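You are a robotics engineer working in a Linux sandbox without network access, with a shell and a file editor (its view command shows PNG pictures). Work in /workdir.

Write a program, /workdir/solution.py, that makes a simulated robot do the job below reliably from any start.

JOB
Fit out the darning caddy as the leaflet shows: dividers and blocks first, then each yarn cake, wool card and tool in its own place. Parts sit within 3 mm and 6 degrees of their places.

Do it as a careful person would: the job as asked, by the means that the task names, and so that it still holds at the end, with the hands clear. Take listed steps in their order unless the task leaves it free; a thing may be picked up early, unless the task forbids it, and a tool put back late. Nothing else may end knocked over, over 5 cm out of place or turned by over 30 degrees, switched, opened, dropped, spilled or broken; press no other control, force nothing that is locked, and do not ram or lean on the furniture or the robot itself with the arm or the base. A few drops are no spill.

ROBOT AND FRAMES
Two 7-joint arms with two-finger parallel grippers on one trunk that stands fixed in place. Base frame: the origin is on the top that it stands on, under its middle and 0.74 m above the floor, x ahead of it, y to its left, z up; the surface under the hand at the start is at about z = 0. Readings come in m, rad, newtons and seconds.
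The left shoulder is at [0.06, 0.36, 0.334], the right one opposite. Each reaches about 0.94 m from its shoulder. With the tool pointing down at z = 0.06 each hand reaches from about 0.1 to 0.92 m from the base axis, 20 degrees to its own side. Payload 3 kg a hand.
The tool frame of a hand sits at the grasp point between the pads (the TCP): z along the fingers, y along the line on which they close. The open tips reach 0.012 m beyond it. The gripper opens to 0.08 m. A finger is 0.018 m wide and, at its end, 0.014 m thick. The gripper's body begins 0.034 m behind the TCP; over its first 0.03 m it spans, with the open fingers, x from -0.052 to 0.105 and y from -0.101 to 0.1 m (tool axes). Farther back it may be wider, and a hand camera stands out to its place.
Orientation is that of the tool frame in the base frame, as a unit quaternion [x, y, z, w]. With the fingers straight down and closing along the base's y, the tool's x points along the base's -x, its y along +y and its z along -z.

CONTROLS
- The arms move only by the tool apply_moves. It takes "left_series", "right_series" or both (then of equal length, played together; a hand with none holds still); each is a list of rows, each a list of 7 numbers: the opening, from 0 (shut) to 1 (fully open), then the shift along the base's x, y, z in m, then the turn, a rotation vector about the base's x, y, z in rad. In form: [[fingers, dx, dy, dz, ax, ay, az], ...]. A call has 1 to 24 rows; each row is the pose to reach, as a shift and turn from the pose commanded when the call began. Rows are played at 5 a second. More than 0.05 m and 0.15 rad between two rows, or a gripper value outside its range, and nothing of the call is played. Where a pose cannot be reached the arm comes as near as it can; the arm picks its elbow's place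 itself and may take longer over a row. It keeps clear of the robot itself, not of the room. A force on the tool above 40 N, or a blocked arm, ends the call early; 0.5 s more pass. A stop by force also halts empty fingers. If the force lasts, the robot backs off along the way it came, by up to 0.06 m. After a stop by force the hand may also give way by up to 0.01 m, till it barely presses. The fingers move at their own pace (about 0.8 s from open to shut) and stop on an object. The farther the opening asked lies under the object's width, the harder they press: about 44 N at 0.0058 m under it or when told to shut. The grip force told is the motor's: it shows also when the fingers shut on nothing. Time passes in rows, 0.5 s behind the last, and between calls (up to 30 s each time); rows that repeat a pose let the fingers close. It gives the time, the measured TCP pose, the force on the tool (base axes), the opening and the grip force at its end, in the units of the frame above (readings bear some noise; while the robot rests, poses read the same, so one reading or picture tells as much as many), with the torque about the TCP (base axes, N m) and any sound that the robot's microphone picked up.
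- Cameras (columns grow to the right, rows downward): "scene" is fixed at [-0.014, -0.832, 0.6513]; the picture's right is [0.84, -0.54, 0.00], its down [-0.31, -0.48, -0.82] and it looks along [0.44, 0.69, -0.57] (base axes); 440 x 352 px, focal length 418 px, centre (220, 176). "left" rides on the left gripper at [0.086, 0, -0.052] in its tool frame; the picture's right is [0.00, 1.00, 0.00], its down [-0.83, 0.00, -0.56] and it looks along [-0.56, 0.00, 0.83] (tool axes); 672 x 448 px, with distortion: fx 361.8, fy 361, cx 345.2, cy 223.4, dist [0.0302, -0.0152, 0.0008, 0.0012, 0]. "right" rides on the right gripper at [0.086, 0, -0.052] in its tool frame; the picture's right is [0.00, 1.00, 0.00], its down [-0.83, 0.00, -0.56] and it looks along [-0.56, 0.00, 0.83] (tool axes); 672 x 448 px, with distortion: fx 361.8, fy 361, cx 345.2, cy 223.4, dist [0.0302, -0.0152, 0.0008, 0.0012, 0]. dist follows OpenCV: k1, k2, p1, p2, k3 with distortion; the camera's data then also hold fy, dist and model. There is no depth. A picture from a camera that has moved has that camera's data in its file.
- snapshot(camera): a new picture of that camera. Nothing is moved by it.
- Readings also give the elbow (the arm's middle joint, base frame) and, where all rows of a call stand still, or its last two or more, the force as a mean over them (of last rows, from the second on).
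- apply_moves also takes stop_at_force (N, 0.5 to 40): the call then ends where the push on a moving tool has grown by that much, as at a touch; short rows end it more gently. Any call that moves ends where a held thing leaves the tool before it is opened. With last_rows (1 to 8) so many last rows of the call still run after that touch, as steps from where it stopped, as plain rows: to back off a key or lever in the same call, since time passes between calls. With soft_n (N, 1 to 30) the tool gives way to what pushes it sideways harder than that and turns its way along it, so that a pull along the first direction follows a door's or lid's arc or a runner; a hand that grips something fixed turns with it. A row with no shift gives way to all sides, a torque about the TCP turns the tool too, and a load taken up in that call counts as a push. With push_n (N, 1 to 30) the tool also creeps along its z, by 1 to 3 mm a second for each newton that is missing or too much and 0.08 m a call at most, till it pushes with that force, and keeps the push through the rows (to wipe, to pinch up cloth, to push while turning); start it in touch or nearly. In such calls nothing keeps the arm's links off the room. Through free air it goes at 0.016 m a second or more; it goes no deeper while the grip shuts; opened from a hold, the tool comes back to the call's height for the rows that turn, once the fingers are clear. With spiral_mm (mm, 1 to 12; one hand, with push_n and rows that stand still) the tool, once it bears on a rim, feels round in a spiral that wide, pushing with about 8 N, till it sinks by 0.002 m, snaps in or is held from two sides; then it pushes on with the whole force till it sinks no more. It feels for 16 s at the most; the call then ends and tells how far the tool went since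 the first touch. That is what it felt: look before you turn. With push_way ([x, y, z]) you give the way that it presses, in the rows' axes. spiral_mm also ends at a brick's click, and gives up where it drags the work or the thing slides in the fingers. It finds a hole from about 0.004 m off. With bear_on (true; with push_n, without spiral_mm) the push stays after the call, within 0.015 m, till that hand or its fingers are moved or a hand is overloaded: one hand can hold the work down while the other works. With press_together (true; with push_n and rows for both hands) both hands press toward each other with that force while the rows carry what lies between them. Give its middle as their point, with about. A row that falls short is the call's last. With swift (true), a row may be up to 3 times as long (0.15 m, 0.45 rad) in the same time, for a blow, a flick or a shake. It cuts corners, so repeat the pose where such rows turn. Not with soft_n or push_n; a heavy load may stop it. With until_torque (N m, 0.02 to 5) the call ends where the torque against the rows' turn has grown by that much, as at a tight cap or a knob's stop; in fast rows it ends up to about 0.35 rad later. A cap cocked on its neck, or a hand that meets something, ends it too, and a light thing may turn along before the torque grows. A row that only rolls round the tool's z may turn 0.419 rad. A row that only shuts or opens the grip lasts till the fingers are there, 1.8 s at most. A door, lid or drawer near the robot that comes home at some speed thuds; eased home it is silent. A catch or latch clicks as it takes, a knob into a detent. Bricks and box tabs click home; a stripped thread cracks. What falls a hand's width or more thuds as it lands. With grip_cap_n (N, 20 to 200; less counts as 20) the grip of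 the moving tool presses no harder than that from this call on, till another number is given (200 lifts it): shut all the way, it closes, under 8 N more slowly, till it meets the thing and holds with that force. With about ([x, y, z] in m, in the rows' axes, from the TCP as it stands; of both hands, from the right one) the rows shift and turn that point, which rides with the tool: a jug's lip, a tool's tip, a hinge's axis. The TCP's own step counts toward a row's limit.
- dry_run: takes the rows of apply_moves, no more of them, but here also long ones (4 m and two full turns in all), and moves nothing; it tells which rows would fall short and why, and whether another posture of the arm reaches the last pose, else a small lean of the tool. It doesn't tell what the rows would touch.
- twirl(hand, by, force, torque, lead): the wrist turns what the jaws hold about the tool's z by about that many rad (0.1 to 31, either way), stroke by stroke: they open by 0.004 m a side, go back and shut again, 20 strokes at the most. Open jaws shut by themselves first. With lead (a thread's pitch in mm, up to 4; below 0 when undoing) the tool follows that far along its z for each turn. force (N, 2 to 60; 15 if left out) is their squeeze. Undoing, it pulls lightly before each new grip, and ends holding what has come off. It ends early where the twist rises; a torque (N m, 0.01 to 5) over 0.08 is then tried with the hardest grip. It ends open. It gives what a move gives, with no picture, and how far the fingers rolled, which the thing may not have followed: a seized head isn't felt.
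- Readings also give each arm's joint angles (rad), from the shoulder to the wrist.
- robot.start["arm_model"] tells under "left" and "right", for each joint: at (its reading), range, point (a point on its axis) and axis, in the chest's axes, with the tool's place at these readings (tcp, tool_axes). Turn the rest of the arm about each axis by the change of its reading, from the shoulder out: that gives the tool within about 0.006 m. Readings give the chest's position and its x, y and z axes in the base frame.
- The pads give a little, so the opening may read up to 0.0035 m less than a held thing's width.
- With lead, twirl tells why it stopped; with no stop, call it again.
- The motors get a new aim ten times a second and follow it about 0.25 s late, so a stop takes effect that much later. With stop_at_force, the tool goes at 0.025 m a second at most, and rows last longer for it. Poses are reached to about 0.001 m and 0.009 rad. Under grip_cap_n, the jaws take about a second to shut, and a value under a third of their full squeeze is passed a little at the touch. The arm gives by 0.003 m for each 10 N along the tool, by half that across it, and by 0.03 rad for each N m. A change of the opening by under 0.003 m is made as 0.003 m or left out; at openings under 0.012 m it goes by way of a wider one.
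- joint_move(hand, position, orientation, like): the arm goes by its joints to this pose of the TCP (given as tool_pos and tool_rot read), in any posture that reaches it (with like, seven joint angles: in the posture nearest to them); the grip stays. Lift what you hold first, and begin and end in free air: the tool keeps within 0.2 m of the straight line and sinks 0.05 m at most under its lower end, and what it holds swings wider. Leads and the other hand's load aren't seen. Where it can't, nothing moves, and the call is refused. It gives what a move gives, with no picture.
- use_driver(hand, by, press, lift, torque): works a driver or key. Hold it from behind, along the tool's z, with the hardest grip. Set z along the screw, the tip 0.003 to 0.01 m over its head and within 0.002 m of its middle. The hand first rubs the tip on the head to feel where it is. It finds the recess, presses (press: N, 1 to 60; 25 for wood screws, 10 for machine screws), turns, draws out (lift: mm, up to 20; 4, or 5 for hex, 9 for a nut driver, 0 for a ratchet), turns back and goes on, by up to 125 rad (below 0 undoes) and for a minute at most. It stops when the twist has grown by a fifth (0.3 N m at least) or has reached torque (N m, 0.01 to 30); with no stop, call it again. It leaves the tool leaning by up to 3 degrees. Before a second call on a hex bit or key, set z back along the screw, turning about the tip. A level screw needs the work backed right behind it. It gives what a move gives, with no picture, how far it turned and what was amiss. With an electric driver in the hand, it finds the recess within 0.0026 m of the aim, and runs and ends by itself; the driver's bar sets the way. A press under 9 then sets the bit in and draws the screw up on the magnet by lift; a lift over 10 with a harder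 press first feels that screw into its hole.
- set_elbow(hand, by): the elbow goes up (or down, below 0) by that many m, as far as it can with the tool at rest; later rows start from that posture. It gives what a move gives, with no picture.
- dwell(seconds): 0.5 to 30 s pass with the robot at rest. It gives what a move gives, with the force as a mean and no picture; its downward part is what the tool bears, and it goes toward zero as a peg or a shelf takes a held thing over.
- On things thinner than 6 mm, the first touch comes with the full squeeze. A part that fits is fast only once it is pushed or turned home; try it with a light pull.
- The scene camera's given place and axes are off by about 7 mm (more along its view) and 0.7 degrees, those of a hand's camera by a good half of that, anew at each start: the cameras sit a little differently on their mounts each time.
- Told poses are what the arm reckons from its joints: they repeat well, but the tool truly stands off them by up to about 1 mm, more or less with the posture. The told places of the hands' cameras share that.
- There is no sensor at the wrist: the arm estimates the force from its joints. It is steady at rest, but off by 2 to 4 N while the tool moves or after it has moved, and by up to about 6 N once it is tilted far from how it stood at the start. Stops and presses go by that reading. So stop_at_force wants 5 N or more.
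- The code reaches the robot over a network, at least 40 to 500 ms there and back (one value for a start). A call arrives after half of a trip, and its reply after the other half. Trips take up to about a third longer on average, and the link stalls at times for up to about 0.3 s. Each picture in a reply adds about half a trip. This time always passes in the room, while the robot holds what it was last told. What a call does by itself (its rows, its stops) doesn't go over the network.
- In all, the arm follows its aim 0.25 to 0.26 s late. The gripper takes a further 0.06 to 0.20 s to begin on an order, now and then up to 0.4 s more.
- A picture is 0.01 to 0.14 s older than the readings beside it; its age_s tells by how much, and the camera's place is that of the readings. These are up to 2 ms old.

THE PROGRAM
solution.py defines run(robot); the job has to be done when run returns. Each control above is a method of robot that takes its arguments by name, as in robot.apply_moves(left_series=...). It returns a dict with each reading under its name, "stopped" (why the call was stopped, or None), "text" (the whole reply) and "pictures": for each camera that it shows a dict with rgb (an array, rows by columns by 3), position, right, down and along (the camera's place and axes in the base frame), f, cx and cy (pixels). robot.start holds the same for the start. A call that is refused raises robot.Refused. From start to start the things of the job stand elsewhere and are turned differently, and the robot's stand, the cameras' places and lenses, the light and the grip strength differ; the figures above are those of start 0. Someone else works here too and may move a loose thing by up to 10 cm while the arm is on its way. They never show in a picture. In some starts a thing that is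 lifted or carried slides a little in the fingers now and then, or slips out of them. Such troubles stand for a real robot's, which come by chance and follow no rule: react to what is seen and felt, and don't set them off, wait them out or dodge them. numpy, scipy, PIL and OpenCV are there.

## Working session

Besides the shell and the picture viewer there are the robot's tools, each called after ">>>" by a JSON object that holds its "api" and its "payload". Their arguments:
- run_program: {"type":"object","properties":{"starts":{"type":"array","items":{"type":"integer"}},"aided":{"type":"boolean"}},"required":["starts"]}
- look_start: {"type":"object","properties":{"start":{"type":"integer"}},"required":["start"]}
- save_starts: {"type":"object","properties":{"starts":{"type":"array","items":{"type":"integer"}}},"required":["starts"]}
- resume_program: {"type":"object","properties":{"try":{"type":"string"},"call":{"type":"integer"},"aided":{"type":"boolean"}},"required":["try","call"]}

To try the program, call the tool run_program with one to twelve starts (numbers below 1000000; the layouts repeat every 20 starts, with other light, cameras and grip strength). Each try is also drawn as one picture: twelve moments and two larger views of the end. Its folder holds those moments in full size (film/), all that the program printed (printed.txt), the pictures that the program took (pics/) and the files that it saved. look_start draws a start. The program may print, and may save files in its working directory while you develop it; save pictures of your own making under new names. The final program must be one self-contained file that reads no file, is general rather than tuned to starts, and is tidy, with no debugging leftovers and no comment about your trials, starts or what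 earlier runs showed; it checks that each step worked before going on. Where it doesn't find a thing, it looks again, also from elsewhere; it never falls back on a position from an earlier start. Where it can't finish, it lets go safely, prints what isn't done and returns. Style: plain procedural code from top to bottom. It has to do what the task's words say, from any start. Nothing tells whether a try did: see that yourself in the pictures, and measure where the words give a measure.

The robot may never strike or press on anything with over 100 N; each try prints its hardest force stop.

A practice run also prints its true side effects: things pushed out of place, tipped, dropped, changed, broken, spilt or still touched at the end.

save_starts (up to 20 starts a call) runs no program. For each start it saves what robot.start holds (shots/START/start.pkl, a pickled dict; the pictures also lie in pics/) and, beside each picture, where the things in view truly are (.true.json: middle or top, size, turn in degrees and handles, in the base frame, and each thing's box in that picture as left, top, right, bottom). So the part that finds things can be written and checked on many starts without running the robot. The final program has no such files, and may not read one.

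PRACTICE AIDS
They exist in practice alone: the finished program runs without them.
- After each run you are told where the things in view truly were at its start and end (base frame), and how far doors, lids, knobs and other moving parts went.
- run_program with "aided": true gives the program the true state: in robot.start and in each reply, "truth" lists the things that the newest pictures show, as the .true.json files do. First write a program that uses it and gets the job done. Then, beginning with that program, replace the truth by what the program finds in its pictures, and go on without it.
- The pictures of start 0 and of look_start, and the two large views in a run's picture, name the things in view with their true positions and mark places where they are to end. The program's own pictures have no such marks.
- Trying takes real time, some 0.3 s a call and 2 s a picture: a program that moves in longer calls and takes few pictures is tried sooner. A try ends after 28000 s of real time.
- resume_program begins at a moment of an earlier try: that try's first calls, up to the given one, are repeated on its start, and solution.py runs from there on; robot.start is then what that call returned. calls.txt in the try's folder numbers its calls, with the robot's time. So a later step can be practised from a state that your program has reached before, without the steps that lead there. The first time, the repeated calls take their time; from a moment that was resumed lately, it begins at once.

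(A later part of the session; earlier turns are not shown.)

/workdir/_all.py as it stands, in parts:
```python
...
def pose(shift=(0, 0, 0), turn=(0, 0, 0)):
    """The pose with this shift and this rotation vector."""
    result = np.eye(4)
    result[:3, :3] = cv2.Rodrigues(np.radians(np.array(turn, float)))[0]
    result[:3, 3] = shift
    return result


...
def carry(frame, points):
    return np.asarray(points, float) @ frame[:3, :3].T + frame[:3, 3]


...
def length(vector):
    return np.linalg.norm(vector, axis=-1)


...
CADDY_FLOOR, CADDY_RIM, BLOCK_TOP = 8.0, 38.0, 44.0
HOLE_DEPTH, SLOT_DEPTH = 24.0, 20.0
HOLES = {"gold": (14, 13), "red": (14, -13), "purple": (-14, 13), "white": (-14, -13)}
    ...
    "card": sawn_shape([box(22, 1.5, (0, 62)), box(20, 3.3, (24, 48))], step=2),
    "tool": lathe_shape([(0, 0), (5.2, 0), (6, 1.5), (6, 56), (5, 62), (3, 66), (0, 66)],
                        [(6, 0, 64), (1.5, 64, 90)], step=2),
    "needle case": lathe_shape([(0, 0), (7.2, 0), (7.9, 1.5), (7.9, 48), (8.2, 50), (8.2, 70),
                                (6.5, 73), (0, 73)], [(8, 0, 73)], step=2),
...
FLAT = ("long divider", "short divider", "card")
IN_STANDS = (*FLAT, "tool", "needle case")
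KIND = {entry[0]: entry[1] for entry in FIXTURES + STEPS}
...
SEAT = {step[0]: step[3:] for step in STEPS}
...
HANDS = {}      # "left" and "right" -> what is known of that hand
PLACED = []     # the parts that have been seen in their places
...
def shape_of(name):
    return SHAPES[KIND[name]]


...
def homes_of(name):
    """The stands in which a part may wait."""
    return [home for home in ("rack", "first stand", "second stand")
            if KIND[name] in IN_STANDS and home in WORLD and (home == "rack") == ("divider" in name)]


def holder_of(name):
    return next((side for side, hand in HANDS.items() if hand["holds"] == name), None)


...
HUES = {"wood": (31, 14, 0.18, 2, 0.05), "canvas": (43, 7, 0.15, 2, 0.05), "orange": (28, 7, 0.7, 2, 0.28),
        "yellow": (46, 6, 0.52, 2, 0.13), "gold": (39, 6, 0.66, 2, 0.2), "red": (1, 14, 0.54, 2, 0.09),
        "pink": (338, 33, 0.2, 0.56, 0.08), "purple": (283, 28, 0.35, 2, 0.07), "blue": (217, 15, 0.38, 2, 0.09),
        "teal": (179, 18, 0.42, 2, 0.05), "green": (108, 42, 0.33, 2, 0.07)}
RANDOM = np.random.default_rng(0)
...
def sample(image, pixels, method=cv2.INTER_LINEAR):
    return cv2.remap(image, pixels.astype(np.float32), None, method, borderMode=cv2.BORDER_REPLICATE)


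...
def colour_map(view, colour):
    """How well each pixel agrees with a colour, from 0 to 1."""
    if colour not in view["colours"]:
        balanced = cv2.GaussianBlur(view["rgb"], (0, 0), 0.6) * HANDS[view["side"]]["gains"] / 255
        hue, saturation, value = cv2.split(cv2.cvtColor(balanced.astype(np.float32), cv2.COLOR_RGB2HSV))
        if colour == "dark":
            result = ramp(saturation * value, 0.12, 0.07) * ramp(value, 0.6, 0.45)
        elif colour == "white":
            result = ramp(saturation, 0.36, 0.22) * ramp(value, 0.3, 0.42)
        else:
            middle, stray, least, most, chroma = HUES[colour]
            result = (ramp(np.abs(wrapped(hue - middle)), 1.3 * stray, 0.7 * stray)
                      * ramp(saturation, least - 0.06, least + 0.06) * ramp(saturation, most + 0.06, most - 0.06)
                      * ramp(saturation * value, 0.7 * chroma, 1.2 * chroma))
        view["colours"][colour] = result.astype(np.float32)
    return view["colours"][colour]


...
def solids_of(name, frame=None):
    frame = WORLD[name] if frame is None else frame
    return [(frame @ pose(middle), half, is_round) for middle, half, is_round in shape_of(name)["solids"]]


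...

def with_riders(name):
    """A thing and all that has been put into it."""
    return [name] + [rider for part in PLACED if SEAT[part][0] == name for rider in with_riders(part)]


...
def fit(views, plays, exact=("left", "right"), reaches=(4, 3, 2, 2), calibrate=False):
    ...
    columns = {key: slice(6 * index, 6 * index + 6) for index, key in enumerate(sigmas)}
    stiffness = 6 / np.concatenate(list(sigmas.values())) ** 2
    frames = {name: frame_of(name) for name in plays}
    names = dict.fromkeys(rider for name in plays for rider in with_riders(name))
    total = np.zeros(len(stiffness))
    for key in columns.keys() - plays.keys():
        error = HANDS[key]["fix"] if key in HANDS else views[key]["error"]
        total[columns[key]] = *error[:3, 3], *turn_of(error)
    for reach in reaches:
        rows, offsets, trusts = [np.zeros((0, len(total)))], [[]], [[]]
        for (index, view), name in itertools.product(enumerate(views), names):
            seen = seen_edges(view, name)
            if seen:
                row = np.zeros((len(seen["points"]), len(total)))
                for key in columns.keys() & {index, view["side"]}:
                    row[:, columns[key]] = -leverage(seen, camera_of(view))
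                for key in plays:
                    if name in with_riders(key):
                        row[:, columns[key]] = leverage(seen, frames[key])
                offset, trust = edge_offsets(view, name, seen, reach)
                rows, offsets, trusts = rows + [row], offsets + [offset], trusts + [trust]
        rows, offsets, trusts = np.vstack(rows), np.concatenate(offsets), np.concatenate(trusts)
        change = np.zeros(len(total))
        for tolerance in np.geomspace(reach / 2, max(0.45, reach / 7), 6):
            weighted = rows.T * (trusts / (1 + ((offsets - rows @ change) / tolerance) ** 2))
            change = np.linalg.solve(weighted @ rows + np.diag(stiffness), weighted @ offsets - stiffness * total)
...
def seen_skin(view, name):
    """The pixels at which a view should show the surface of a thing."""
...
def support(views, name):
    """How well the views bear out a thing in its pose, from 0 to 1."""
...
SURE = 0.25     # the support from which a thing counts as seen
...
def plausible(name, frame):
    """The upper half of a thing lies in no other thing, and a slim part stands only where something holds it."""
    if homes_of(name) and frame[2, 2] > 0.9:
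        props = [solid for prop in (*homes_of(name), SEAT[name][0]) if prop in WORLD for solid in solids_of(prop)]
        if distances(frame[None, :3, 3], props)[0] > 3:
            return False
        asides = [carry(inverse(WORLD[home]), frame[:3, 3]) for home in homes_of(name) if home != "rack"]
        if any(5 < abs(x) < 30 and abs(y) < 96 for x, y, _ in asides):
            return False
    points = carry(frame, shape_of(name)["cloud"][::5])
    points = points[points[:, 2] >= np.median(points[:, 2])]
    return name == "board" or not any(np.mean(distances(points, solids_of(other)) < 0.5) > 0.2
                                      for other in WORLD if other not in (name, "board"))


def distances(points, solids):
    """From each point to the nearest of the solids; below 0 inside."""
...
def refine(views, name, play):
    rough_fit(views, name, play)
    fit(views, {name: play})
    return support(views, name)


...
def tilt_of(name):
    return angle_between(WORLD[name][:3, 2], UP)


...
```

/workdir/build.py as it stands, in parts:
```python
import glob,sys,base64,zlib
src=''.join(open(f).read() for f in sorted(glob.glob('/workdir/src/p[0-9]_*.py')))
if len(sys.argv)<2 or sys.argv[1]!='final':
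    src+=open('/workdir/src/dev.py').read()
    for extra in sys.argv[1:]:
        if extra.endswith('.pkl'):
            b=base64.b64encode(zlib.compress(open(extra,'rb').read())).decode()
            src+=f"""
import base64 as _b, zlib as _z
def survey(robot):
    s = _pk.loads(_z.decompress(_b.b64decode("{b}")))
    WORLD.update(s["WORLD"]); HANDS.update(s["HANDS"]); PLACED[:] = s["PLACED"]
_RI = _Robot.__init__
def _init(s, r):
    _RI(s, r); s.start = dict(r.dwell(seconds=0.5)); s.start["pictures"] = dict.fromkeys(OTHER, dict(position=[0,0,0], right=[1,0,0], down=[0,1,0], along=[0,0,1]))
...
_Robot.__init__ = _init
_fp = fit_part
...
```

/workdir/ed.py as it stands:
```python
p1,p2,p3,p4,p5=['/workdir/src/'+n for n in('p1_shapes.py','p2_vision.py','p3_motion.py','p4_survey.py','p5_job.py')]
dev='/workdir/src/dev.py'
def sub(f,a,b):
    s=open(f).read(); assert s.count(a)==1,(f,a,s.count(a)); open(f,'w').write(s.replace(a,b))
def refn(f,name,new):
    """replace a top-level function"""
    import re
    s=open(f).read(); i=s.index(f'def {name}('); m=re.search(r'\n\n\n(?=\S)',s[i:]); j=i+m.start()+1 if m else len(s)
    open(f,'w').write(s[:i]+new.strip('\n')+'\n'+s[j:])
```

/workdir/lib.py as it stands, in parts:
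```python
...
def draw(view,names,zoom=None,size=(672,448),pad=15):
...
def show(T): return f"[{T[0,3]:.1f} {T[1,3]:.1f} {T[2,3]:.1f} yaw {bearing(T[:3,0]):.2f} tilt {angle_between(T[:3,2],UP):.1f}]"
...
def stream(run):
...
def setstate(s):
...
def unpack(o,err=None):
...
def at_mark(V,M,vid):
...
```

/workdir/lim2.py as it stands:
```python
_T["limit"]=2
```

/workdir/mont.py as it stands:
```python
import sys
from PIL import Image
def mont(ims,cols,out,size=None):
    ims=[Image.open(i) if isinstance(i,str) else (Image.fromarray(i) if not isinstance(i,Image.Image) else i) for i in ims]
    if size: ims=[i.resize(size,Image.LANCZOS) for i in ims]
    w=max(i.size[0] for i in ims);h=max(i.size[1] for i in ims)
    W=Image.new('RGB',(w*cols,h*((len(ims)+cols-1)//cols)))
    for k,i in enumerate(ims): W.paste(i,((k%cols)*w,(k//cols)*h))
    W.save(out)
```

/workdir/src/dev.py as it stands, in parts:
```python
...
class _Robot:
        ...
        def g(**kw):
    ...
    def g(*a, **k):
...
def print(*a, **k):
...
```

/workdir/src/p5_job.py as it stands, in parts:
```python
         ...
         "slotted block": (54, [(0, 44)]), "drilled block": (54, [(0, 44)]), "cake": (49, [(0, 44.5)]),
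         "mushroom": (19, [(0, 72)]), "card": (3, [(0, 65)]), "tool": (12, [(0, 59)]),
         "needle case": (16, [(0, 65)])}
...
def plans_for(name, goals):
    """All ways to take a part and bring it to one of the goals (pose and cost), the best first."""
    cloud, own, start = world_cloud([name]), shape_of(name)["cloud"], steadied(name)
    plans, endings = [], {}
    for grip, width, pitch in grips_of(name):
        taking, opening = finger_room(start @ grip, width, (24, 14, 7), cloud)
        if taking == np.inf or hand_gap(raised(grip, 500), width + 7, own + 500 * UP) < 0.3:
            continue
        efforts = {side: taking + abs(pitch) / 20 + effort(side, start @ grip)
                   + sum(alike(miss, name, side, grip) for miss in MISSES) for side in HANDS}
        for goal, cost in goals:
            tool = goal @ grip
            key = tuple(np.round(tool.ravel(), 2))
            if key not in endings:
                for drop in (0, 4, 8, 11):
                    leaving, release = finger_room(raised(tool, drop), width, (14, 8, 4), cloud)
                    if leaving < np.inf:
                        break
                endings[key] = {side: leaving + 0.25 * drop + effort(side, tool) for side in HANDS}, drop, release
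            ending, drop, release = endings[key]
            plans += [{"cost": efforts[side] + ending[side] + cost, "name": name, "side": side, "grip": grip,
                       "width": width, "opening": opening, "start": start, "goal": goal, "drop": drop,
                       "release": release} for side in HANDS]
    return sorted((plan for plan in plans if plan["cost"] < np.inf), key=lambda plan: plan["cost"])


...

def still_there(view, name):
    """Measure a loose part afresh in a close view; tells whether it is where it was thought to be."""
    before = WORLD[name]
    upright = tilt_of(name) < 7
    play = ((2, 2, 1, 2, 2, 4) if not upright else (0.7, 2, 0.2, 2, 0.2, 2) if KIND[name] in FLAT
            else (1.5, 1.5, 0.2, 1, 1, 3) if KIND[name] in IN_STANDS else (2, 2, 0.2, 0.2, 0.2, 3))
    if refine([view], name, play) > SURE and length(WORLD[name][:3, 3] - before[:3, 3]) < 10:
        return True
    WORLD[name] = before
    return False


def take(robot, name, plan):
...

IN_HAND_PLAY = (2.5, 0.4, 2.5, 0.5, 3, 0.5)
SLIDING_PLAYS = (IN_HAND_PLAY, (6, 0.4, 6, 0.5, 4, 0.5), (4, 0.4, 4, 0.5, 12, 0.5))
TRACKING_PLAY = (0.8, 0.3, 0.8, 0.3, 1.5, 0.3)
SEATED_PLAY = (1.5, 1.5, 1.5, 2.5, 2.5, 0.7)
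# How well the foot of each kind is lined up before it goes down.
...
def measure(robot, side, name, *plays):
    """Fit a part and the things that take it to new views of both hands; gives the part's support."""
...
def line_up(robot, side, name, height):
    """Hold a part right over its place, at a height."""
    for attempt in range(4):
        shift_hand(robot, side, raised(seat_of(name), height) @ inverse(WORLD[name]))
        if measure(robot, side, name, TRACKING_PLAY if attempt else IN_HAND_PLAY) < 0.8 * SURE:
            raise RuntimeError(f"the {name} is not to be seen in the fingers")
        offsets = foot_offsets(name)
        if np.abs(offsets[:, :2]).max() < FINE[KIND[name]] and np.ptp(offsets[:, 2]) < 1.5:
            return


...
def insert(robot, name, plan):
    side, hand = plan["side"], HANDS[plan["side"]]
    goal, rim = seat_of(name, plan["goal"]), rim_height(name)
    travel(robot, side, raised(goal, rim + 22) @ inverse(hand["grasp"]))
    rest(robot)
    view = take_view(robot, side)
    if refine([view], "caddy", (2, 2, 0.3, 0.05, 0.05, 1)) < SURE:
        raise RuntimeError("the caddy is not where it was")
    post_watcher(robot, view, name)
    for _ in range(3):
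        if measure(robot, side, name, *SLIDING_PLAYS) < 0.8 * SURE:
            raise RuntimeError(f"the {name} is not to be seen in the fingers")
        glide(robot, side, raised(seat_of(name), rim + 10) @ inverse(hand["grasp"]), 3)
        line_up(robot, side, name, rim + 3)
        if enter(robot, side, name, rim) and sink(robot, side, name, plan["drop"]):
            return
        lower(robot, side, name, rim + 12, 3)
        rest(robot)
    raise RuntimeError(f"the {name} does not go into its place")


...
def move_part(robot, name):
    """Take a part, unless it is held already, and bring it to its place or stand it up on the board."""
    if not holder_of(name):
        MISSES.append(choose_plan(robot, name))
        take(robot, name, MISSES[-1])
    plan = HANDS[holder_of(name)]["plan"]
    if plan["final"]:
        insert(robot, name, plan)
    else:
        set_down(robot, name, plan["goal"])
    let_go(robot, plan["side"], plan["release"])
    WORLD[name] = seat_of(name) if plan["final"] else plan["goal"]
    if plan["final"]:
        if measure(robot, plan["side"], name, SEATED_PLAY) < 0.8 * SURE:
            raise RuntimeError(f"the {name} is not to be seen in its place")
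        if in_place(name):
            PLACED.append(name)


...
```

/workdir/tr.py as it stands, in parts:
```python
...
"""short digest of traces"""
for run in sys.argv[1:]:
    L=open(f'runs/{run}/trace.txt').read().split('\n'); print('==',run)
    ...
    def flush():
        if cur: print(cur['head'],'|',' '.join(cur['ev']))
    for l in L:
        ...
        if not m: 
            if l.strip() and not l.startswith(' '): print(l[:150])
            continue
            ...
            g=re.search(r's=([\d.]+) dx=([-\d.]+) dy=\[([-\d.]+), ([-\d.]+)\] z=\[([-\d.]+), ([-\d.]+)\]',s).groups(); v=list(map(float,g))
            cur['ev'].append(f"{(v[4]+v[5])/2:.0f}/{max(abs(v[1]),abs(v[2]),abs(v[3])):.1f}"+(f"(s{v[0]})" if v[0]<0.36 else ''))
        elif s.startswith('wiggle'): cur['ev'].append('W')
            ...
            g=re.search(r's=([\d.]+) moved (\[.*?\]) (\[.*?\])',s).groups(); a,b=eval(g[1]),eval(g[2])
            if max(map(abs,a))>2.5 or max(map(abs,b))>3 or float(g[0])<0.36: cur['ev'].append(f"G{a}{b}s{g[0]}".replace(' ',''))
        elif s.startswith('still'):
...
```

```bash
cd /workdir; python3 - <<'EOF'
from ed import *
sub(p1,'HOLE_DEPTH, SLOT_DEPTH = 24.0, 20.0','HOLE_DEPTH, SLOT_DEPTH = 26.0, 20.0')
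sub(p1,'[(0, 0), (5.2, 0), (6, 1.5), (6, 56)','[(0, 0), (4.2, 0), (6, 3.5), (6, 56)')
sub(p1,'[(0, 0), (7.2, 0), (7.9, 1.5), (7.9, 48)','[(0, 0), (6.1, 0), (7.9, 3.5), (7.9, 48)')
sub(p2,'''"teal": (179, 18, 0.42, 2, 0.05), "green": (108, 42, 0.33, 2, 0.07)}''','''"teal": (179, 18, 0.42, 2, 0.05), "green": (108, 42, 0.33, 2, 0.07), "shaded pink": (342, 13, 0.3, 0.82, 0.07)}''')
sub(p2,'''        view["colours"][colour] = result.astype(np.float32)''','''        if f"shaded {colour}" in HUES:
            result = np.maximum(result, colour_map(view, f"shaded {colour}"))
        view["colours"][colour] = result.astype(np.float32)''')
refn(p2,'with_riders','''
def carrier_of(part):
    """The caddy, block or stand in which a part sits, if any."""
    if part in PLACED:
        return SEAT[part][0]
    if part in WORLD and not holder_of(part) and WORLD[part][2, 2] > 0.97:
        return next((home for home in homes_of(part) if distances(WORLD[part][None, :3, 3], solids_of(home)) < 0), None)
    return None


def with_riders(name):
    """A thing and all that sits in it."""
    carries = name not in SEAT or "block" in name
    return [name] + [rider for part in SEAT if carries and carrier_of(part) == name for rider in with_riders(part)]
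''')
sub(p2,'''    for reach in reaches:
        rows, offsets''','''    riders = {name: with_riders(name) for name in plays}
    for reach in reaches:
        rows, offsets''')
sub(p2,'if name in with_riders(key):','if name in riders[key]:')
sub(p2,'''    points = carry(frame, shape_of(name)["cloud"][::5])
    points = points[points[:, 2] >= np.median(points[:, 2])]
    return name == "board" or not any(np.mean(distances(points, solids_of(other)) < 0.5) > 0.2
                                      for other in WORLD if other not in (name, "board"))
''','''    points = carry(frame, shape_of(name)["cloud"][::5])
    points = points[points[:, 2] >= np.median(points[:, 2])]
    rooms = [solids_of(other) if name in SEAT else [(WORLD[other] @ pose(shape["middle"]), shape["half"], False)]
             for other in WORLD if other not in (name, "board") for shape in [shape_of(other)]]
    return name == "board" or not any(np.mean(distances(points, solids) < 0.5) > 0.2 for solids in rooms)
''')
refn(p5,'still_there','''
def still_there(view, name):
    """Measure a loose part, and its stand, afresh in a close view; tells whether it is where it was thought to be."""
    known, stand = dict(WORLD), carrier_of(name)
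    play = ((2, 2, 1, 2, 2, 4) if tilt_of(name) > 7 else (0.7, 1, 0.2, 2, 0.2, 0.3) if KIND[name] in FLAT
            else (1, 1, 0.2, 1, 1, 3) if KIND[name] in IN_STANDS else (2, 2, 0.2, 0.2, 0.2, 3))
    if not stand or refine([view], stand, (2, 2, 0.3, 0.1, 0.1, 1.2)) > SURE:
        if refine([view], name, play) > SURE and length(WORLD[name][:3, 3] - known[name][:3, 3]) < 10:
            return True
    WORLD.update(known)
    return False
''')
sub(p5,'"mushroom": (19, [(0, 72)]), "card": (3, [(0, 65)]), "tool": (12, [(0, 59)]),','"mushroom": (19, [(0, 66)]), "card": (3, [(0, 64)]), "tool": (12, [(0, 57)]),')
sub(p5,'for drop in (0, 4, 8, 11):','for drop in (0, 4, 8, 12):')
sub(p5,'''IN_HAND_PLAY = (2.5, 0.4, 2.5, 0.5, 3, 0.5)
SLIDING_PLAYS = (IN_HAND_PLAY, (6, 0.4, 6, 0.5, 4, 0.5), (4, 0.4, 4, 0.5, 12, 0.5))
TRACKING_PLAY = (0.8, 0.3, 0.8, 0.3, 1.5, 0.3)
''','''IN_HAND_PLAY = (2.5, 0.8, 2.5, 1, 3, 0.5)
SLIDING_PLAYS = (IN_HAND_PLAY, (3, 0.8, 7, 2, 4, 0.5), (7, 0.8, 7, 1, 5, 0.5), (4, 0.8, 5, 2, 12, 0.5))
TRACKING_PLAY = (0.8, 0.4, 0.8, 0.6, 1.5, 0.3)
''')
s=open(p5).read().replace('*SLIDING_PLAYS) < 0.8 * SURE','*SLIDING_PLAYS) < 0.5 * SURE').replace('IN_HAND_PLAY) < 0.8 * SURE','IN_HAND_PLAY) < 0.4 * SURE').replace('SEATED_PLAY) < 0.8 * SURE','SEATED_PLAY) < 0.6 * SURE');open(p5,'w').write(s)
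sub(p5,'measure(robot, side, name, TRACKING_PLAY if attempt else IN_HAND_PLAY) <','measure(robot, side, name, TRACKING_PLAY, *SLIDING_PLAYS[:2]) <')
sub(p5,'''< 0.8 * SURE:
            raise RuntimeError(f"the {name} is not to be seen in the fingers")
        offsets''','''< 0.4 * SURE:
            raise RuntimeError(f"the {name} is not to be seen in the fingers")
        offsets''') if '0.8 * SURE' in open(p5).read() else None
sub(p5,'    for attempt in range(4):\n        shift_hand','    for _ in range(4):\n        shift_hand')
EOF
grep -n "SURE" src/p5_job.py; cat > t4.py <<'EOF'
from lib import *
for run,vids in (('015_start6',(131,141)),('015_start7',(152,164,178,188))):
    V,M=stream(run)
    for m in M:
        if m['tag'].startswith('still') and KIND[m['tag'][6:]] in IN_STANDS:
            o=V[m['ids'][0]];setstate(o['before']);v=unpack(o);name=m['tag'][6:];b=WORLD[name]
            t=time.time();r=still_there(v,name)
            print(name,r,show(b),'->',show(WORLD[name]),carrier_of(name),f'{support([v],carrier_of(name)):.2f} {support([v],name):.2f} {time.time()-t:.1f}s')
V,M=stream('015_start6')
for vid in (143,145,151,153):
    m,vs=at_mark(V,M,vid);print(support(vs,'pink card'))
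EOF
python3 t4.py; grep -A2 "PLAN left short" runs/015_start6/trace.txt | head -3 | cut -c1-260
```

```text
145:    if not stand or refine([view], stand, (2, 2, 0.3, 0.1, 0.1, 1.2)) > SURE:
146:        if refine([view], name, play) > SURE and length(WORLD[name][:3, 3] - known[name][:3, 3]) < 10:
267:        if measure(robot, side, name, TRACKING_PLAY, *SLIDING_PLAYS[:2]) < 0.4 * SURE:
320:    if refine([view], "caddy", (2, 2, 0.3, 0.05, 0.05, 1)) < SURE:
324:        if measure(robot, side, name, *SLIDING_PLAYS) < 0.5 * SURE:
380:        if measure(robot, plan["side"], name, SEATED_PLAY) < 0.6 * SURE:
long divider True [327.5 258.3 13.0 yaw -90.07 tilt 0.2] -> [326.6 258.3 13.0 yaw -89.95 tilt 0.3] rack 0.87 0.91 0.2s
left short divider True [289.6 258.5 12.9 yaw 90.04 tilt 0.5] -> [287.4 258.7 12.6 yaw 90.07 tilt 0.5] rack 0.88 0.88 0.1s
left short divider True [288.2 258.1 13.0 yaw 89.93 tilt 0.2] -> [287.0 258.7 12.9 yaw 90.06 tilt 0.3] rack 0.87 0.88 0.1s
right short divider True [251.6 258.8 12.8 yaw 89.99 tilt 0.3] -> [247.2 259.5 12.7 yaw 89.53 tilt 0.4] rack 0.89 0.83 0.1s
green card True [422.3 -286.9 12.8 yaw -89.61 tilt 1.9] -> [422.2 -288.5 12.3 yaw -89.52 tilt 2.0] first stand 0.91 0.48 0.2s
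pink card True [422.4 -219.7 12.9 yaw -89.85 tilt 1.8] -> [422.5 -220.3 12.8 yaw -92.04 tilt 4.0] first stand 0.55 0.52 0.1s
long divider True [328.4 260.6 12.9 yaw -89.92 tilt 0.3] -> [329.0 260.8 12.9 yaw -89.96 tilt 0.3] rack 0.82 0.82 0.2s
left short divider True [252.3 260.2 12.8 yaw 90.18 tilt 0.3] -> [253.1 260.5 13.1 yaw 90.08 tilt 0.4] rack 0.89 0.86 0.1s
right short divider True [290.2 260.5 12.8 yaw 90.16 tilt 0.0] -> [291.3 261.1 12.9 yaw 90.10 tilt 0.3] rack 0.90 0.84 0.1s
green card True [424.9 -284.6 13.2 yaw -89.63 tilt 1.9] -> [428.1 -285.3 12.9 yaw -89.92 tilt 5.9] first stand 0.92 0.63 0.2s
pink card True [424.4 -217.9 13.0 yaw 90.26 tilt 1.5] -> [425.8 -218.1 12.8 yaw 89.37 tilt 3.9] first stand 0.90 0.64 0.1s
blue card True [425.4 -351.0 13.1 yaw 90.28 tilt 2.2] -> [426.1 -353.3 12.8 yaw 90.19 tilt 4.8] first stand 0.78 0.64 0.1s
latch hook True [296.1 -292.0 13.1 yaw -0.12 tilt 0.4] -> [295.1 -292.9 13.7 yaw -0.54 tilt 0.9] second stand 0.74 0.83 0.2s
crochet hook True [296.5 -204.1 13.0 yaw 0.71 tilt 0.6] -> [295.4 -206.0 13.2 yaw 0.27 tilt 0.3] second stand 0.81 0.77 0.2s
loom pick True [296.4 -335.8 13.1 yaw -0.40 tilt 0.2] -> [297.2 -334.9 13.2 yaw -0.44 tilt 0.6] second stand 0.86 0.73 0.1s
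needle case True [295.7 -247.7 12.7 yaw -0.23 tilt 0.4] -> [295.1 -248.7 12.9 yaw -0.22 tilt 0.3] second stand 0.86 0.68 0.1s
0.6131283100216502
0.3503325024134535
0.6051878680092126
0.42875046516956017
[101 225s] PLAN left short divider [289.6 258.5 12.9 yaw 90.0 tilt 0.5] right cost 3.0 open 18.0 rel 18.0 drop 0 final True grip [-17.0, 0.0, 32.0] pitch 0 take [644.0, 69.0, 45.0, -24.0, 0.0, 0.0] leave [443.0, 54.0, 48.0, 81.0, 0.0, -0.0]
[104 231s]   still left short divider True [287.4 258.6 12.8 yaw 90.1 tilt 0.5] v26 s=0.88
[104 231s] PRINT Trouble with the left short divider: there is no room for the fingers round the left short divider.
```

```bash
cd /workdir; echo '_T["limit"]=3' > lim2.py; python3 build.py lim2.py; python3 - <<'EOF'
s=open('/workdir/tr.py').read()
s=s.replace("if cur: print(cur['head'],'|',' '.join(cur['ev']))","""if cur:
            t=' '.join(cur['ev']); n=sum('/' in e and e[0] in '-0123456789' for e in cur['ev'])
            if ALL or n>6 or any(k in t for k in('!','W','<','REGR','STILL','[','(s','tilt','END')): print(cur['head'],'|',t)""")
s=s.replace("for run in sys.argv[1:]:","ALL='-a' in sys.argv\nfor run in [a for a in sys.argv[1:] if a!='-a']:")
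s=s.replace("max(map(abs,a))>2.5 or max(map(abs,b))>3 or float(g[0])<0.36","max(map(abs,a))>4 or max(map(abs,b))>4 or float(g[0])<0.3").replace("if v[0]<0.36","if v[0]<0.25")
s=s.replace("if l.strip() and not l.startswith(' '): print(l[:150])","if 'Error' in l and not l.startswith((' ','RuntimeError','KeyError: \\'too')): print(l[:150])")
open('/workdir/tr.py','w').write(s)
EOF
```

```text
1712 lines
```

>>> {"api": "run_program", "payload": {"starts": [5,8,10,11,13,17]}}

```text
start 5: the program ran to its end; ended at 1098 s after 619 calls; force stops 0; side effects: none; picture: runs/016_start5/film.png
truly, at the start (base frame, m): long divider middle [0.328, 0.26, 0.039], turned -90.0 degrees; short divider middle [0.29, 0.26, 0.038], turned -90.0 degrees; short divider middle [0.252, 0.26, 0.038], turned -90.0 degrees; yarn cake middle [0.501, 0.347, 0.033], turned 156.0 degrees; yarn cake middle [0.401, 0.398, 0.033], turned -17.0 degrees; yarn cake middle [0.423, 0.054, 0.033], turned 108.0 degrees; slotted block middle [0.455, -0.04, 0.031], turned 86.0 degrees; drilled block middle [0.472, -0.135, 0.031], turned 0.0 degrees; small darning mushroom middle [0.337, -0.506, 0.044], turned 40.0 degrees; darning wool card middle [0.424, -0.351, 0.044], turned -90.0 degrees; darning wool card middle [0.424, -0.219, 0.044], turned -90.0 degrees; darning wool card middle [0.424, -0.285, 0.044], turned -90.0 degrees; short loom pick middle [0.295, -0.336, 0.058], turned -90.0 degrees; short crochet hook middle [0.295, -0.204, 0.058], turned -90.0 degrees; latch hook middle [0.295, -0.292, 0.058], turned -90.0 degrees; needle case middle [0.295, -0.248, 0.05], turned -90.0 degrees
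truly, at the end (base frame, m): short divider middle [0.304, 0.001, 0.042], turned -180.0 degrees; short divider middle [0.305, -0.06, 0.042], turned -180.0 degrees; yarn cake middle [0.336, 0.031, 0.041], turned 59.0 degrees; yarn cake middle [0.338, -0.029, 0.041], turned -137.0 degrees; yarn cake middle [0.337, -0.089, 0.041], turned -162.0 degrees; darning wool card middle [0.274, 0.03, 0.072], turned -89.0 degrees; darning wool card middle [0.291, 0.032, 0.072], turned -89.0 degrees; short loom pick middle [0.295, -0.336, 0.058], turned -90.0 degrees; short crochet hook middle [0.295, -0.204, 0.058], turned -90.0 degrees; latch hook middle [0.295, -0.292, 0.058], turned -90.0 degrees; needle case middle [0.295, -0.248, 0.05], turned -90.0 degrees; tool stand middle [0.295, -0.27, 0.023], turned -90.0 degrees; card stand middle [0.422, -0.285, 0.021], turned -90.0 degrees; darning caddy middle [0.305, -0.03, 0.028], turned -90.0 degrees; black project board middle [0.335, -0.03, 0.005], turned -90.0 degrees; caddy leaflet middle [0.634, -0.004, 0.133], turned -90.0 degrees
Trouble with the slotted block: the slotted block slipped out of the fingers.
Trouble with the latch hook: the latch hook is not where it was.
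Trouble with the latch hook: the latch hook is not where it was.
ble with the {name}: {error}.")
    ~~~~~^^^^^^^^^^^^^^^^^^^^^^^^^^^^^^^^^^^^^^
  File "solution.py", line 1702, in print
    if _T[key] >= _T.get("limit", 4): raise KeyError("too many troubles")
                                      ^^^^^^^^^^^^^^^^^^^^^^^^^^^^^^^^^^^
KeyError: 'too many troubles'

start 8: the program ran to its end; ended at 757 s after 420 calls; force stops 0; side effects: none; picture: runs/016_start8/film.png
truly, at the start (base frame, m): long divider middle [0.378, 0.36, 0.039], turned -90.0 degrees; short divider middle [0.34, 0.36, 0.038], turned -90.0 degrees; short divider middle [0.302, 0.36, 0.038], turned -90.0 degrees; yarn cake middle [0.463, 0.403, 0.033], turned 159.0 degrees; yarn cake middle [0.557, 0.353, 0.033], turned 14.0 degrees; yarn cake middle [0.506, 0.273, 0.033], turned -155.0 degrees; slotted block middle [0.527, 0.136, 0.031], turned -8.0 degrees; drilled block middle [0.508, 0.027, 0.031], turned -143.0 degrees; small darning mushroom middle [0.453, -0.452, 0.017], turned -47.0 degrees; darning wool card middle [0.473, -0.251, 0.044], turned -90.0 degrees; darning wool card middle [0.473, -0.119, 0.044], turned -90.0 degrees; darning wool card middle [0.473, -0.185, 0.044], turned -90.0 degrees; short loom pick middle [0.345, -0.236, 0.058], turned -90.0 degrees; short crochet hook middle [0.345, -0.104, 0.058], turned -90.0 degrees; latch hook middle [0.345, -0.192, 0.058], turned -90.0 degrees; needle case middle [0.345, -0.148, 0.05], turned -90.0 degrees
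truly, at the end (base frame, m): long divider middle [0.355, 0.07, 0.043], turned -90.0 degrees; short divider middle [0.354, 0.1, 0.042], turned 0.0 degrees; short divider middle [0.355, 0.04, 0.042], turned 0.0 degrees; yarn cake middle [0.387, 0.129, 0.041], turned 54.0 degrees; yarn cake middle [0.387, 0.07, 0.041], turned 44.0 degrees; yarn cake middle [0.386, 0.011, 0.041], turned -132.0 degrees; slotted block middle [0.323, 0.13, 0.039], turned -90.0 degrees; drilled block middle [0.323, 0.01, 0.039], turned -90.0 degrees; small darning mushroom middle [0.453, -0.452, 0.017], turned -47.0 degrees; darning wool card middle [0.473, -0.251, 0.044], turned -90.0 degrees; darning wool card middle [0.473, -0.119, 0.044], turned -90.0 degrees; darning wool card middle [0.473, -0.185, 0.044], turned -90.0 degrees; short loom pick middle [0.345, -0.236, 0.058], turned -90.0 degrees; short crochet hook middle [0.345, -0.104, 0.058], turned -90.0 degrees; latch hook middle [0.345, -0.192, 0.058], turned -90.0 degrees; needle case middle [0.345, -0.148, 0.05], turned -90.0 degrees
Trouble with the mushroom: neither hand can take the mushroom as it lies.
Trouble with the mushroom: neither hand can take the mushroom as it lies.
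ble with the {name}: {error}.")
    ~~~~~^^^^^^^^^^^^^^^^^^^^^^^^^^^^^^^^^^^^^^
  File "solution.py", line 1702, in print
    if _T[key] >= _T.get("limit", 4): raise KeyError("too many troubles")
                                      ^^^^^^^^^^^^^^^^^^^^^^^^^^^^^^^^^^^
KeyError: 'too many troubles'

start 10: the program ran to its end; ended at 1245 s after 657 calls; force stops 0; side effects: none; picture: runs/016_start10/film.png
truly, at the start (base frame, m): long divider middle [0.378, 0.36, 0.039], turned -90.0 degrees; short divider middle [0.34, 0.36, 0.038], turned -90.0 degrees; short divider middle [0.302, 0.36, 0.038], turned -90.0 degrees; yarn cake middle [0.447, 0.331, 0.033], turned 25.0 degrees; yarn cake middle [0.507, 0.475, 0.033], turned 94.0 degrees; yarn cake middle [0.476, 0.217, 0.033], turned 165.0 degrees; slotted block middle [0.494, 0.137, 0.031], turned -25.0 degrees; drilled block middle [0.512, 0.011, 0.031], turned 149.0 degrees; small darning mushroom middle [0.348, -0.369, 0.051], turned -14.0 degrees; darning wool card middle [0.473, -0.251, 0.044], turned -90.0 degrees; darning wool card middle [0.473, -0.119, 0.044], turned -90.0 degrees; darning wool card middle [0.473, -0.185, 0.044], turned -90.0 degrees; short loom pick middle [0.345, -0.236, 0.058], turned -90.0 degrees; short crochet hook middle [0.345, -0.104, 0.058], turned -90.0 degrees; latch hook middle [0.345, -0.192, 0.058], turned -90.0 degrees; needle case middle [0.345, -0.148, 0.05], turned -90.0 degrees
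truly, at the end (base frame, m): long divider middle [0.355, 0.07, 0.043], turned -90.0 degrees; short divider middle [0.355, 0.04, 0.042], turned 0.0 degrees; short divider middle [0.355, 0.1, 0.042], turned 0.0 degrees; yarn cake middle [0.388, 0.13, 0.041], turned -65.0 degrees; yarn cake middle [0.386, 0.069, 0.041], turned 116.0 degrees; yarn cake middle [0.386, 0.011, 0.041], turned -165.0 degrees; slotted block middle [0.323, 0.129, 0.039], turned -90.0 degrees; drilled block middle [0.324, 0.009, 0.039], turned -90.0 degrees; small darning mushroom middle [0.324, 0.069, 0.059], turned 167.0 degrees; darning wool card middle [0.303, 0.129, 0.072], turned -90.0 degrees; darning wool card middle [0.322, 0.129, 0.072], turned -90.0 degrees; darning wool card middle [0.341, 0.13, 0.072], turned -90.0 degrees; short loom pick middle [0.339, -0.004, 0.08], turned -90.0 degrees; short crochet hook middle [0.31, 0.022, 0.08], turned -90.0 degrees; latch hook middle [0.31, -0.004, 0.08], turned -90.0 degrees; needle case middle [0.338, 0.022, 0.072], turned -90.0 degrees
All parts are in their places.

start 11: the program ran to its end; ended at 1134 s after 670 calls; force stops 0; side effects: none; picture: runs/016_start11/film.png
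truly, at the start (base frame, m): long divider middle [0.378, 0.36, 0.039], turned -90.0 degrees; short divider middle [0.34, 0.36, 0.038], turned -90.0 degrees; short divider middle [0.302, 0.36, 0.038], turned -90.0 degrees; yarn cake middle [0.481, 0.489, 0.033], turned -56.0 degrees; yarn cake middle [0.561, 0.387, 0.033], turned 32.0 degrees; yarn cake middle [0.533, 0.232, 0.033], turned 30.0 degrees; slotted block middle [0.526, 0.146, 0.031], turned 35.0 degrees; drilled block middle [0.527, 0.037, 0.031], turned 74.0 degrees; small darning mushroom middle [0.46, -0.37, 0.051], turned 85.0 degrees; darning wool card middle [0.473, -0.251, 0.044], turned -90.0 degrees; darning wool card middle [0.473, -0.119, 0.044], turned -90.0 degrees; darning wool card middle [0.473, -0.185, 0.044], turned -90.0 degrees; short loom pick middle [0.345, -0.236, 0.058], turned -90.0 degrees; short crochet hook middle [0.345, -0.104, 0.058], turned -90.0 degrees; latch hook middle [0.345, -0.192, 0.058], turned -90.0 degrees; needle case middle [0.345, -0.148, 0.05], turned -90.0 degrees
truly, at the end (base frame, m): long divider middle [0.355, 0.07, 0.043], turned -90.0 degrees; short divider middle [0.355, 0.041, 0.042], turned 0.0 degrees; short divider middle [0.355, 0.1, 0.042], turned 0.0 degrees; yarn cake middle [0.387, 0.13, 0.041], turned -168.0 degrees; yarn cake middle [0.386, 0.07, 0.041], turned 62.0 degrees; yarn cake middle [0.387, 0.009, 0.041], turned 52.0 degrees; slotted block middle [0.324, 0.13, 0.039], turned 90.0 degrees; drilled block middle [0.322, 0.011, 0.039], turned -90.0 degrees; small darning mushroom middle [0.323, 0.07, 0.059], turned -141.0 degrees; darning wool card middle [0.304, 0.131, 0.072], turned -90.0 degrees; darning wool card middle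 [0.323, 0.13, 0.072], turned -90.0 degrees; darning wool card middle [0.342, 0.131, 0.072], turned -90.0 degrees; short loom pick middle [0.336, -0.002, 0.08], turned -90.0 degrees; short crochet hook middle [0.308, 0.025, 0.08], turned -90.0 degrees; latch hook middle [0.308, -0.002, 0.08], turned -90.0 degrees; needle case middle [0.336, 0.025, 0.072], turned -91.0 degrees
Trouble with the blue card: the blue card is not where it was.
All parts are in their places.

start 13: the program ran to its end; ended at 1094 s after 665 calls; force stops 0; side effects: none; picture: runs/016_start13/film.png
truly, at the start (base frame, m): long divider middle [0.378, 0.31, 0.039], turned -90.0 degrees; short divider middle [0.34, 0.31, 0.038], turned -90.0 degrees; short divider middle [0.302, 0.31, 0.038], turned -90.0 degrees; yarn cake middle [0.508, 0.278, 0.033], turned 150.0 degrees; yarn cake middle [0.5, 0.384, 0.033], turned 38.0 degrees; yarn cake middle [0.494, 0.195, 0.033], turned 59.0 degrees; slotted block middle [0.488, 0.106, 0.031], turned -32.0 degrees; drilled block middle [0.509, -0.055, 0.031], turned 76.0 degrees; small darning mushroom middle [0.443, -0.42, 0.051], turned -26.0 degrees; darning wool card middle [0.473, -0.301, 0.044], turned -90.0 degrees; darning wool card middle [0.473, -0.169, 0.044], turned -90.0 degrees; darning wool card middle [0.473, -0.235, 0.044], turned -90.0 degrees; short loom pick middle [0.345, -0.286, 0.058], turned -90.0 degrees; short crochet hook middle [0.345, -0.154, 0.058], turned -90.0 degrees; latch hook middle [0.345, -0.242, 0.058], turned -90.0 degrees; needle case middle [0.345, -0.198, 0.05], turned -90.0 degrees
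truly, at the end (base frame, m): long divider middle [0.355, 0.021, 0.043], turned -90.0 degrees; short divider middle [0.355, -0.009, 0.042], turned 180.0 degrees; short divider middle [0.355, 0.05, 0.042], turned 180.0 degrees; yarn cake middle [0.387, 0.08, 0.041], turned 68.0 degrees; yarn cake middle [0.387, 0.021, 0.041], turned -89.0 degrees; yarn cake middle [0.387, -0.039, 0.041], turned 89.0 degrees; slotted block middle [0.323, 0.081, 0.039], turned -89.0 degrees; drilled block middle [0.324, -0.04, 0.039], turned -90.0 degrees; small darning mushroom middle [0.324, 0.021, 0.059], turned 110.0 degrees; darning wool card middle [0.306, 0.08, 0.072], turned -89.0 degrees; darning wool card middle [0.324, 0.081, 0.072], turned -89.0 degrees; darning wool card middle [0.341, 0.081, 0.072], turned -89.0 degrees; short loom pick middle [0.338, -0.052, 0.08], turned -90.0 degrees; short crochet hook middle [0.31, -0.027, 0.08], turned -90.0 degrees; latch hook middle [0.31, -0.052, 0.08], turned -89.0 degrees; needle case middle [0.338, -0.026, 0.072], turned -90.0 degrees
All parts are in their places.

start 17: the program ran to its end; ended at 410 s after 232 calls; force stops 0; side effects: none; picture: runs/016_start17/film.png
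truly, at the start (base frame, m): long divider middle [0.328, 0.41, 0.039], turned -90.0 degrees; short divider middle [0.29, 0.41, 0.038], turned -90.0 degrees; short divider middle [0.252, 0.41, 0.038], turned -90.0 degrees; yarn cake middle [0.42, 0.377, 0.033], turned -105.0 degrees; yarn cake middle [0.507, 0.488, 0.033], turned -45.0 degrees; yarn cake middle [0.392, 0.26, 0.033], turned -80.0 degrees; slotted block middle [0.472, 0.2, 0.031], turned -101.0 degrees; drilled block middle [0.448, 0.02, 0.031], turned -138.0 degrees; small darning mushroom middle [0.492, -0.194, 0.051], turned 174.0 degrees; darning wool card middle [0.423, -0.201, 0.044], turned -90.0 degrees; darning wool card middle [0.423, -0.069, 0.044], turned -90.0 degrees; darning wool card middle [0.423, -0.135, 0.044], turned -90.0 degrees; short loom pick middle [0.295, -0.186, 0.058], turned -90.0 degrees; short crochet hook middle [0.295, -0.054, 0.058], turned -90.0 degrees; latch hook middle [0.295, -0.142, 0.058], turned -90.0 degrees; needle case middle [0.295, -0.098, 0.05], turned -90.0 degrees
truly, at the end (base frame, m): long divider middle [0.305, 0.12, 0.043], turned -90.0 degrees; short divider middle [0.305, 0.15, 0.042], turned 0.0 degrees; short divider middle [0.251, 0.41, 0.038], turned -90.0 degrees; yarn cake middle [0.42, 0.377, 0.033], turned -105.0 degrees; yarn cake middle [0.507, 0.488, 0.033], turned -45.0 degrees; yarn cake middle [0.392, 0.26, 0.033], turned -80.0 degrees; slotted block middle [0.472, 0.2, 0.031], turned -101.0 degrees; drilled block middle [0.448, 0.02, 0.031], turned -138.0 degrees; small darning mushroom middle [0.492, -0.194, 0.051], turned 174.0 degrees; darning wool card middle [0.423, -0.201, 0.044], turned -90.0 degrees; darning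 wool card middle [0.423, -0.069, 0.044], turned -90.0 degrees; darning wool card middle [0.423, -0.135, 0.044], turned -90.0 degrees; short loom pick middle [0.295, -0.186, 0.058], turned -90.0 degrees; short crochet hook middle [0.295, -0.054, 0.058], turned -90.0 degrees; latch hook middle [0.295, -0.142, 0.058], turned -90.0 degrees; needle case middle [0.295, -0.098, 0.05], turned -90.0 degrees
Trouble with the right short divider: neither hand can take the right short divider as it lies.
Trouble with the right short divider: neither hand can take the right short divider as it lies.
ble with the {name}: {error}.")
    ~~~~~^^^^^^^^^^^^^^^^^^^^^^^^^^^^^^^^^^^^^^
  File "solution.py", line 1702, in print
    if _T[key] >= _T.get("limit", 4): raise KeyError("too many troubles")
                                      ^^^^^^^^^^^^^^^^^^^^^^^^^^^^^^^^^^^
KeyError: 'too many troubles'
```

```bash
cd /workdir; python3 tr.py $(ls runs | tail -6) | cut -c1-330
```

```text
== 016_start10
   find leaflet True [584.2 -9.9 1.7 yaw 1.1 tilt 55.0] 0.35 v 0 6
486 latch hook | L c0.8 G[0.6,1.6,-0.2][1.5,-0.6,-0.0]s0.17 48/1.1(s0.17) 30/0.9(s0.19) 29/0.8(s0.17) 29/0.5(s0.18) 29/0.6(s0.16) 23/0.8(s0.1) 2/0.8
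535 crochet hook | R c0.4 50/1.6 30/2.7 29/1.1 28/1.4 30/0.9 23/0.7 1/1.1
611 needle case | R c1.3 48/0.3 29/0.5 29/0.7 29/0.7 29/0.5 23/0.3 -0/0.1 
   !657 All parts are in their places.
   657 1245s END cpu 186.33445978
== 016_start11
446 blue card | R c4.1 d12 STILL?0.16 
   !452 the blue card is not where it was.
   <blue card True [467.2 -251.3 13.1 yaw -90.2 tilt 3.6] 0.88> R c4.7 p10 d12 43/1.8 23/0.8 23/0.3 17/0.4 -1/1.7
552 crochet hook | R c0.4 49/1.3 30/2.2 29/1.1 29/0.6 30/0.5 22/0.9 0/0.6
632 needle case | R c1.2 47/0.7 29/1.3 29/0.1 23/0.7 -1/0.6 
   !670 All parts are in their places.
   670 1134s END cpu 177.39403749
== 016_start13
253 teal cake | L c0.9 50/2.1 29/0.4 22/1.7 W -2/1.8 -1/0.7
443 pink card | R c4.2 d12 STILL?0.33 38/2.4 28/0.8 23/1.0 23/0.3 17/0.5 -0/1.6
623 needle case | R c1.7 49/0.6 29/0.9 29/0.7 29/0.2 23/0.4 -1/0.4 
   !665 All parts are in their places.
   665 1094s END cpu 179.646935686
== 016_start17
137 right short divider | 
   !155 neither hand can take the right short divider as it lies.
   <right short divider True [251.0 409.8 13.1 yaw 90.3 tilt 0.5] 0.89> 
   !194 neither hand can take the right short divider as it lies.
   <right short divider True [251.1 409.7 13.1 yaw 90.3 tilt 0.4] 0.89> 
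   !232 neither hand can take the right short divider as it lies.
   232 389s END cpu 96.338099185
== 016_start5
   find basket True [327.6 584.2 -0.1 yaw 0.2 tilt 0.0] 0.33 v 0 6
173 slotted block | R c0.9 
   [183 stopped in row 7 (right hand): the held thing left the tool; the commanded pose is now the measured one]
   
   !184 the slotted block slipped out of the fingers.
   <slotted block True [455.0 -40.9 9.0 yaw -5.7 tilt 0.0] 0.94> L c1.0 71/2.5 52/0.7 46/0.8 0/0.4
396 mushroom | R c0.3 tilt20.4 43/0.9 24/0.1 18/0.3 1/0.6
474 pink card | R c3.7 d12 G[-1.1,1.2,-0.9][0.8,-0.7,-0.1]s0.18 40/2.0(s0.18) 24/0.7(s0.13) 23/0.3(s0.15) 17/1.4(s0.13) 0/1.2(s0.17)
552 latch hook | L c1.6 STILL?0.03 
   !559 the latch hook is not where it was.
   <latch hook True [296.5 -292.8 13.1 yaw 0.7 tilt 0.5] 0.54> L c1.7 STILL?0.04 
   !589 the latch hook is not where it was.
   <latch hook True [296.6 -293.0 13.2 yaw -1.1 tilt 0.8] 0.58> L c1.8 STILL?0.03 
   !619 the latch hook is not where it was.
   619 1098s END cpu 144.516796014
== 016_start8
94 left short divider | R c4.4 p10 52/1.2 34/0.8 32/0.7 33/0.7 33/0.5 27/0.5 0/0.4
321 yellow cake | L c0.9 49/1.1 28/0.6 26/1.1 W 25/0.5 W 26/0.7 G[-0.1,-0.6,-4.3][-0.7,0.4,0.0]s0.71 33/0.4 28/0.3 23/0.6 -0/0.9
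374 mushroom | 
   !374 neither hand can take the mushroom as it lies.
   <mushroom True [451.3 -411.6 27.5 yaw 90.7 tilt 103.3] 0.85> 
   !398 neither hand can take the mushroom as it lies.
   <mushroom True [451.6 -411.8 26.8 yaw 93.0 tilt 103.1] 0.85> 
   !420 neither hand can take the mushroom as it lies.
   420 757s END cpu 113.109422834
```

```bash
cd /workdir; cat > t4.py <<'EOF'
from lib import *
out=[]
def hsv(v,px):
    c=sample(v['rgb'],px[None])[0]*HANDS[v['side']]['gains']/255
    h=cv2.cvtColor(c[None].astype(np.float32),cv2.COLOR_RGB2HSV)[0]
    return np.percentile(h,[15,50,85],axis=0).T.round(2).tolist()
for run,tag,k in (('016_start5','still latch hook',0),('016_start5','measure pink card',1),('016_start10','measure latch hook',1),('016_start11','still blue card',0),('016_start13','still pink card',0)):
    V,M=stream(run)
    m=[m for m in M if m['tag']==tag][k];m,vs=at_mark(V,M,m['ids'][0]);name=tag.split(' ',1)[1]
    for v in vs:
        px=seen_skin(v,name);print(run,tag,v['side'],HANDS[v['side']]['gains'],np.round(hsv(v,px),2).tolist() if len(px) else None)
        out.append(draw(v,[name,carrier_of(name) or 'caddy'],[name],size=(400,320),pad=50))
mont(out,4,'v/a.png',(400,320))
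EOF
python3 t4.py
```

```text
016_start5 still latch hook left [0.92 0.99 1.1 ] [[29.82, 34.28, 36.8], [0.17, 0.28, 0.64], [0.26, 0.33, 0.38]]
016_start5 measure pink card right [0.9  1.01 1.13] [[28.4, 346.65, 356.38], [0.47, 0.6, 0.82], [0.08, 0.36, 0.44]]
016_start5 measure pink card left [0.92 0.99 1.1 ] [[6.42, 352.78, 358.61], [0.58, 0.83, 0.96], [0.07, 0.16, 0.29]]
016_start10 measure latch hook left [0.98 0.99 1.03] [[28.04, 34.24, 37.6], [0.13, 0.18, 0.3], [0.27, 0.36, 0.42]]
016_start10 measure latch hook right [0.97 0.99 1.04] [[32.17, 35.89, 38.34], [0.12, 0.21, 0.32], [0.22, 0.29, 0.37]]
016_start11 still blue card right [0.91 1.01 1.09] [[212.7, 217.01, 235.57], [0.23, 0.81, 0.92], [0.14, 0.33, 0.51]]
016_start13 still pink card right [0.96 1.   1.04] [[330.72, 336.55, 350.81], [0.3, 0.42, 0.56], [0.37, 0.48, 0.72]]
```

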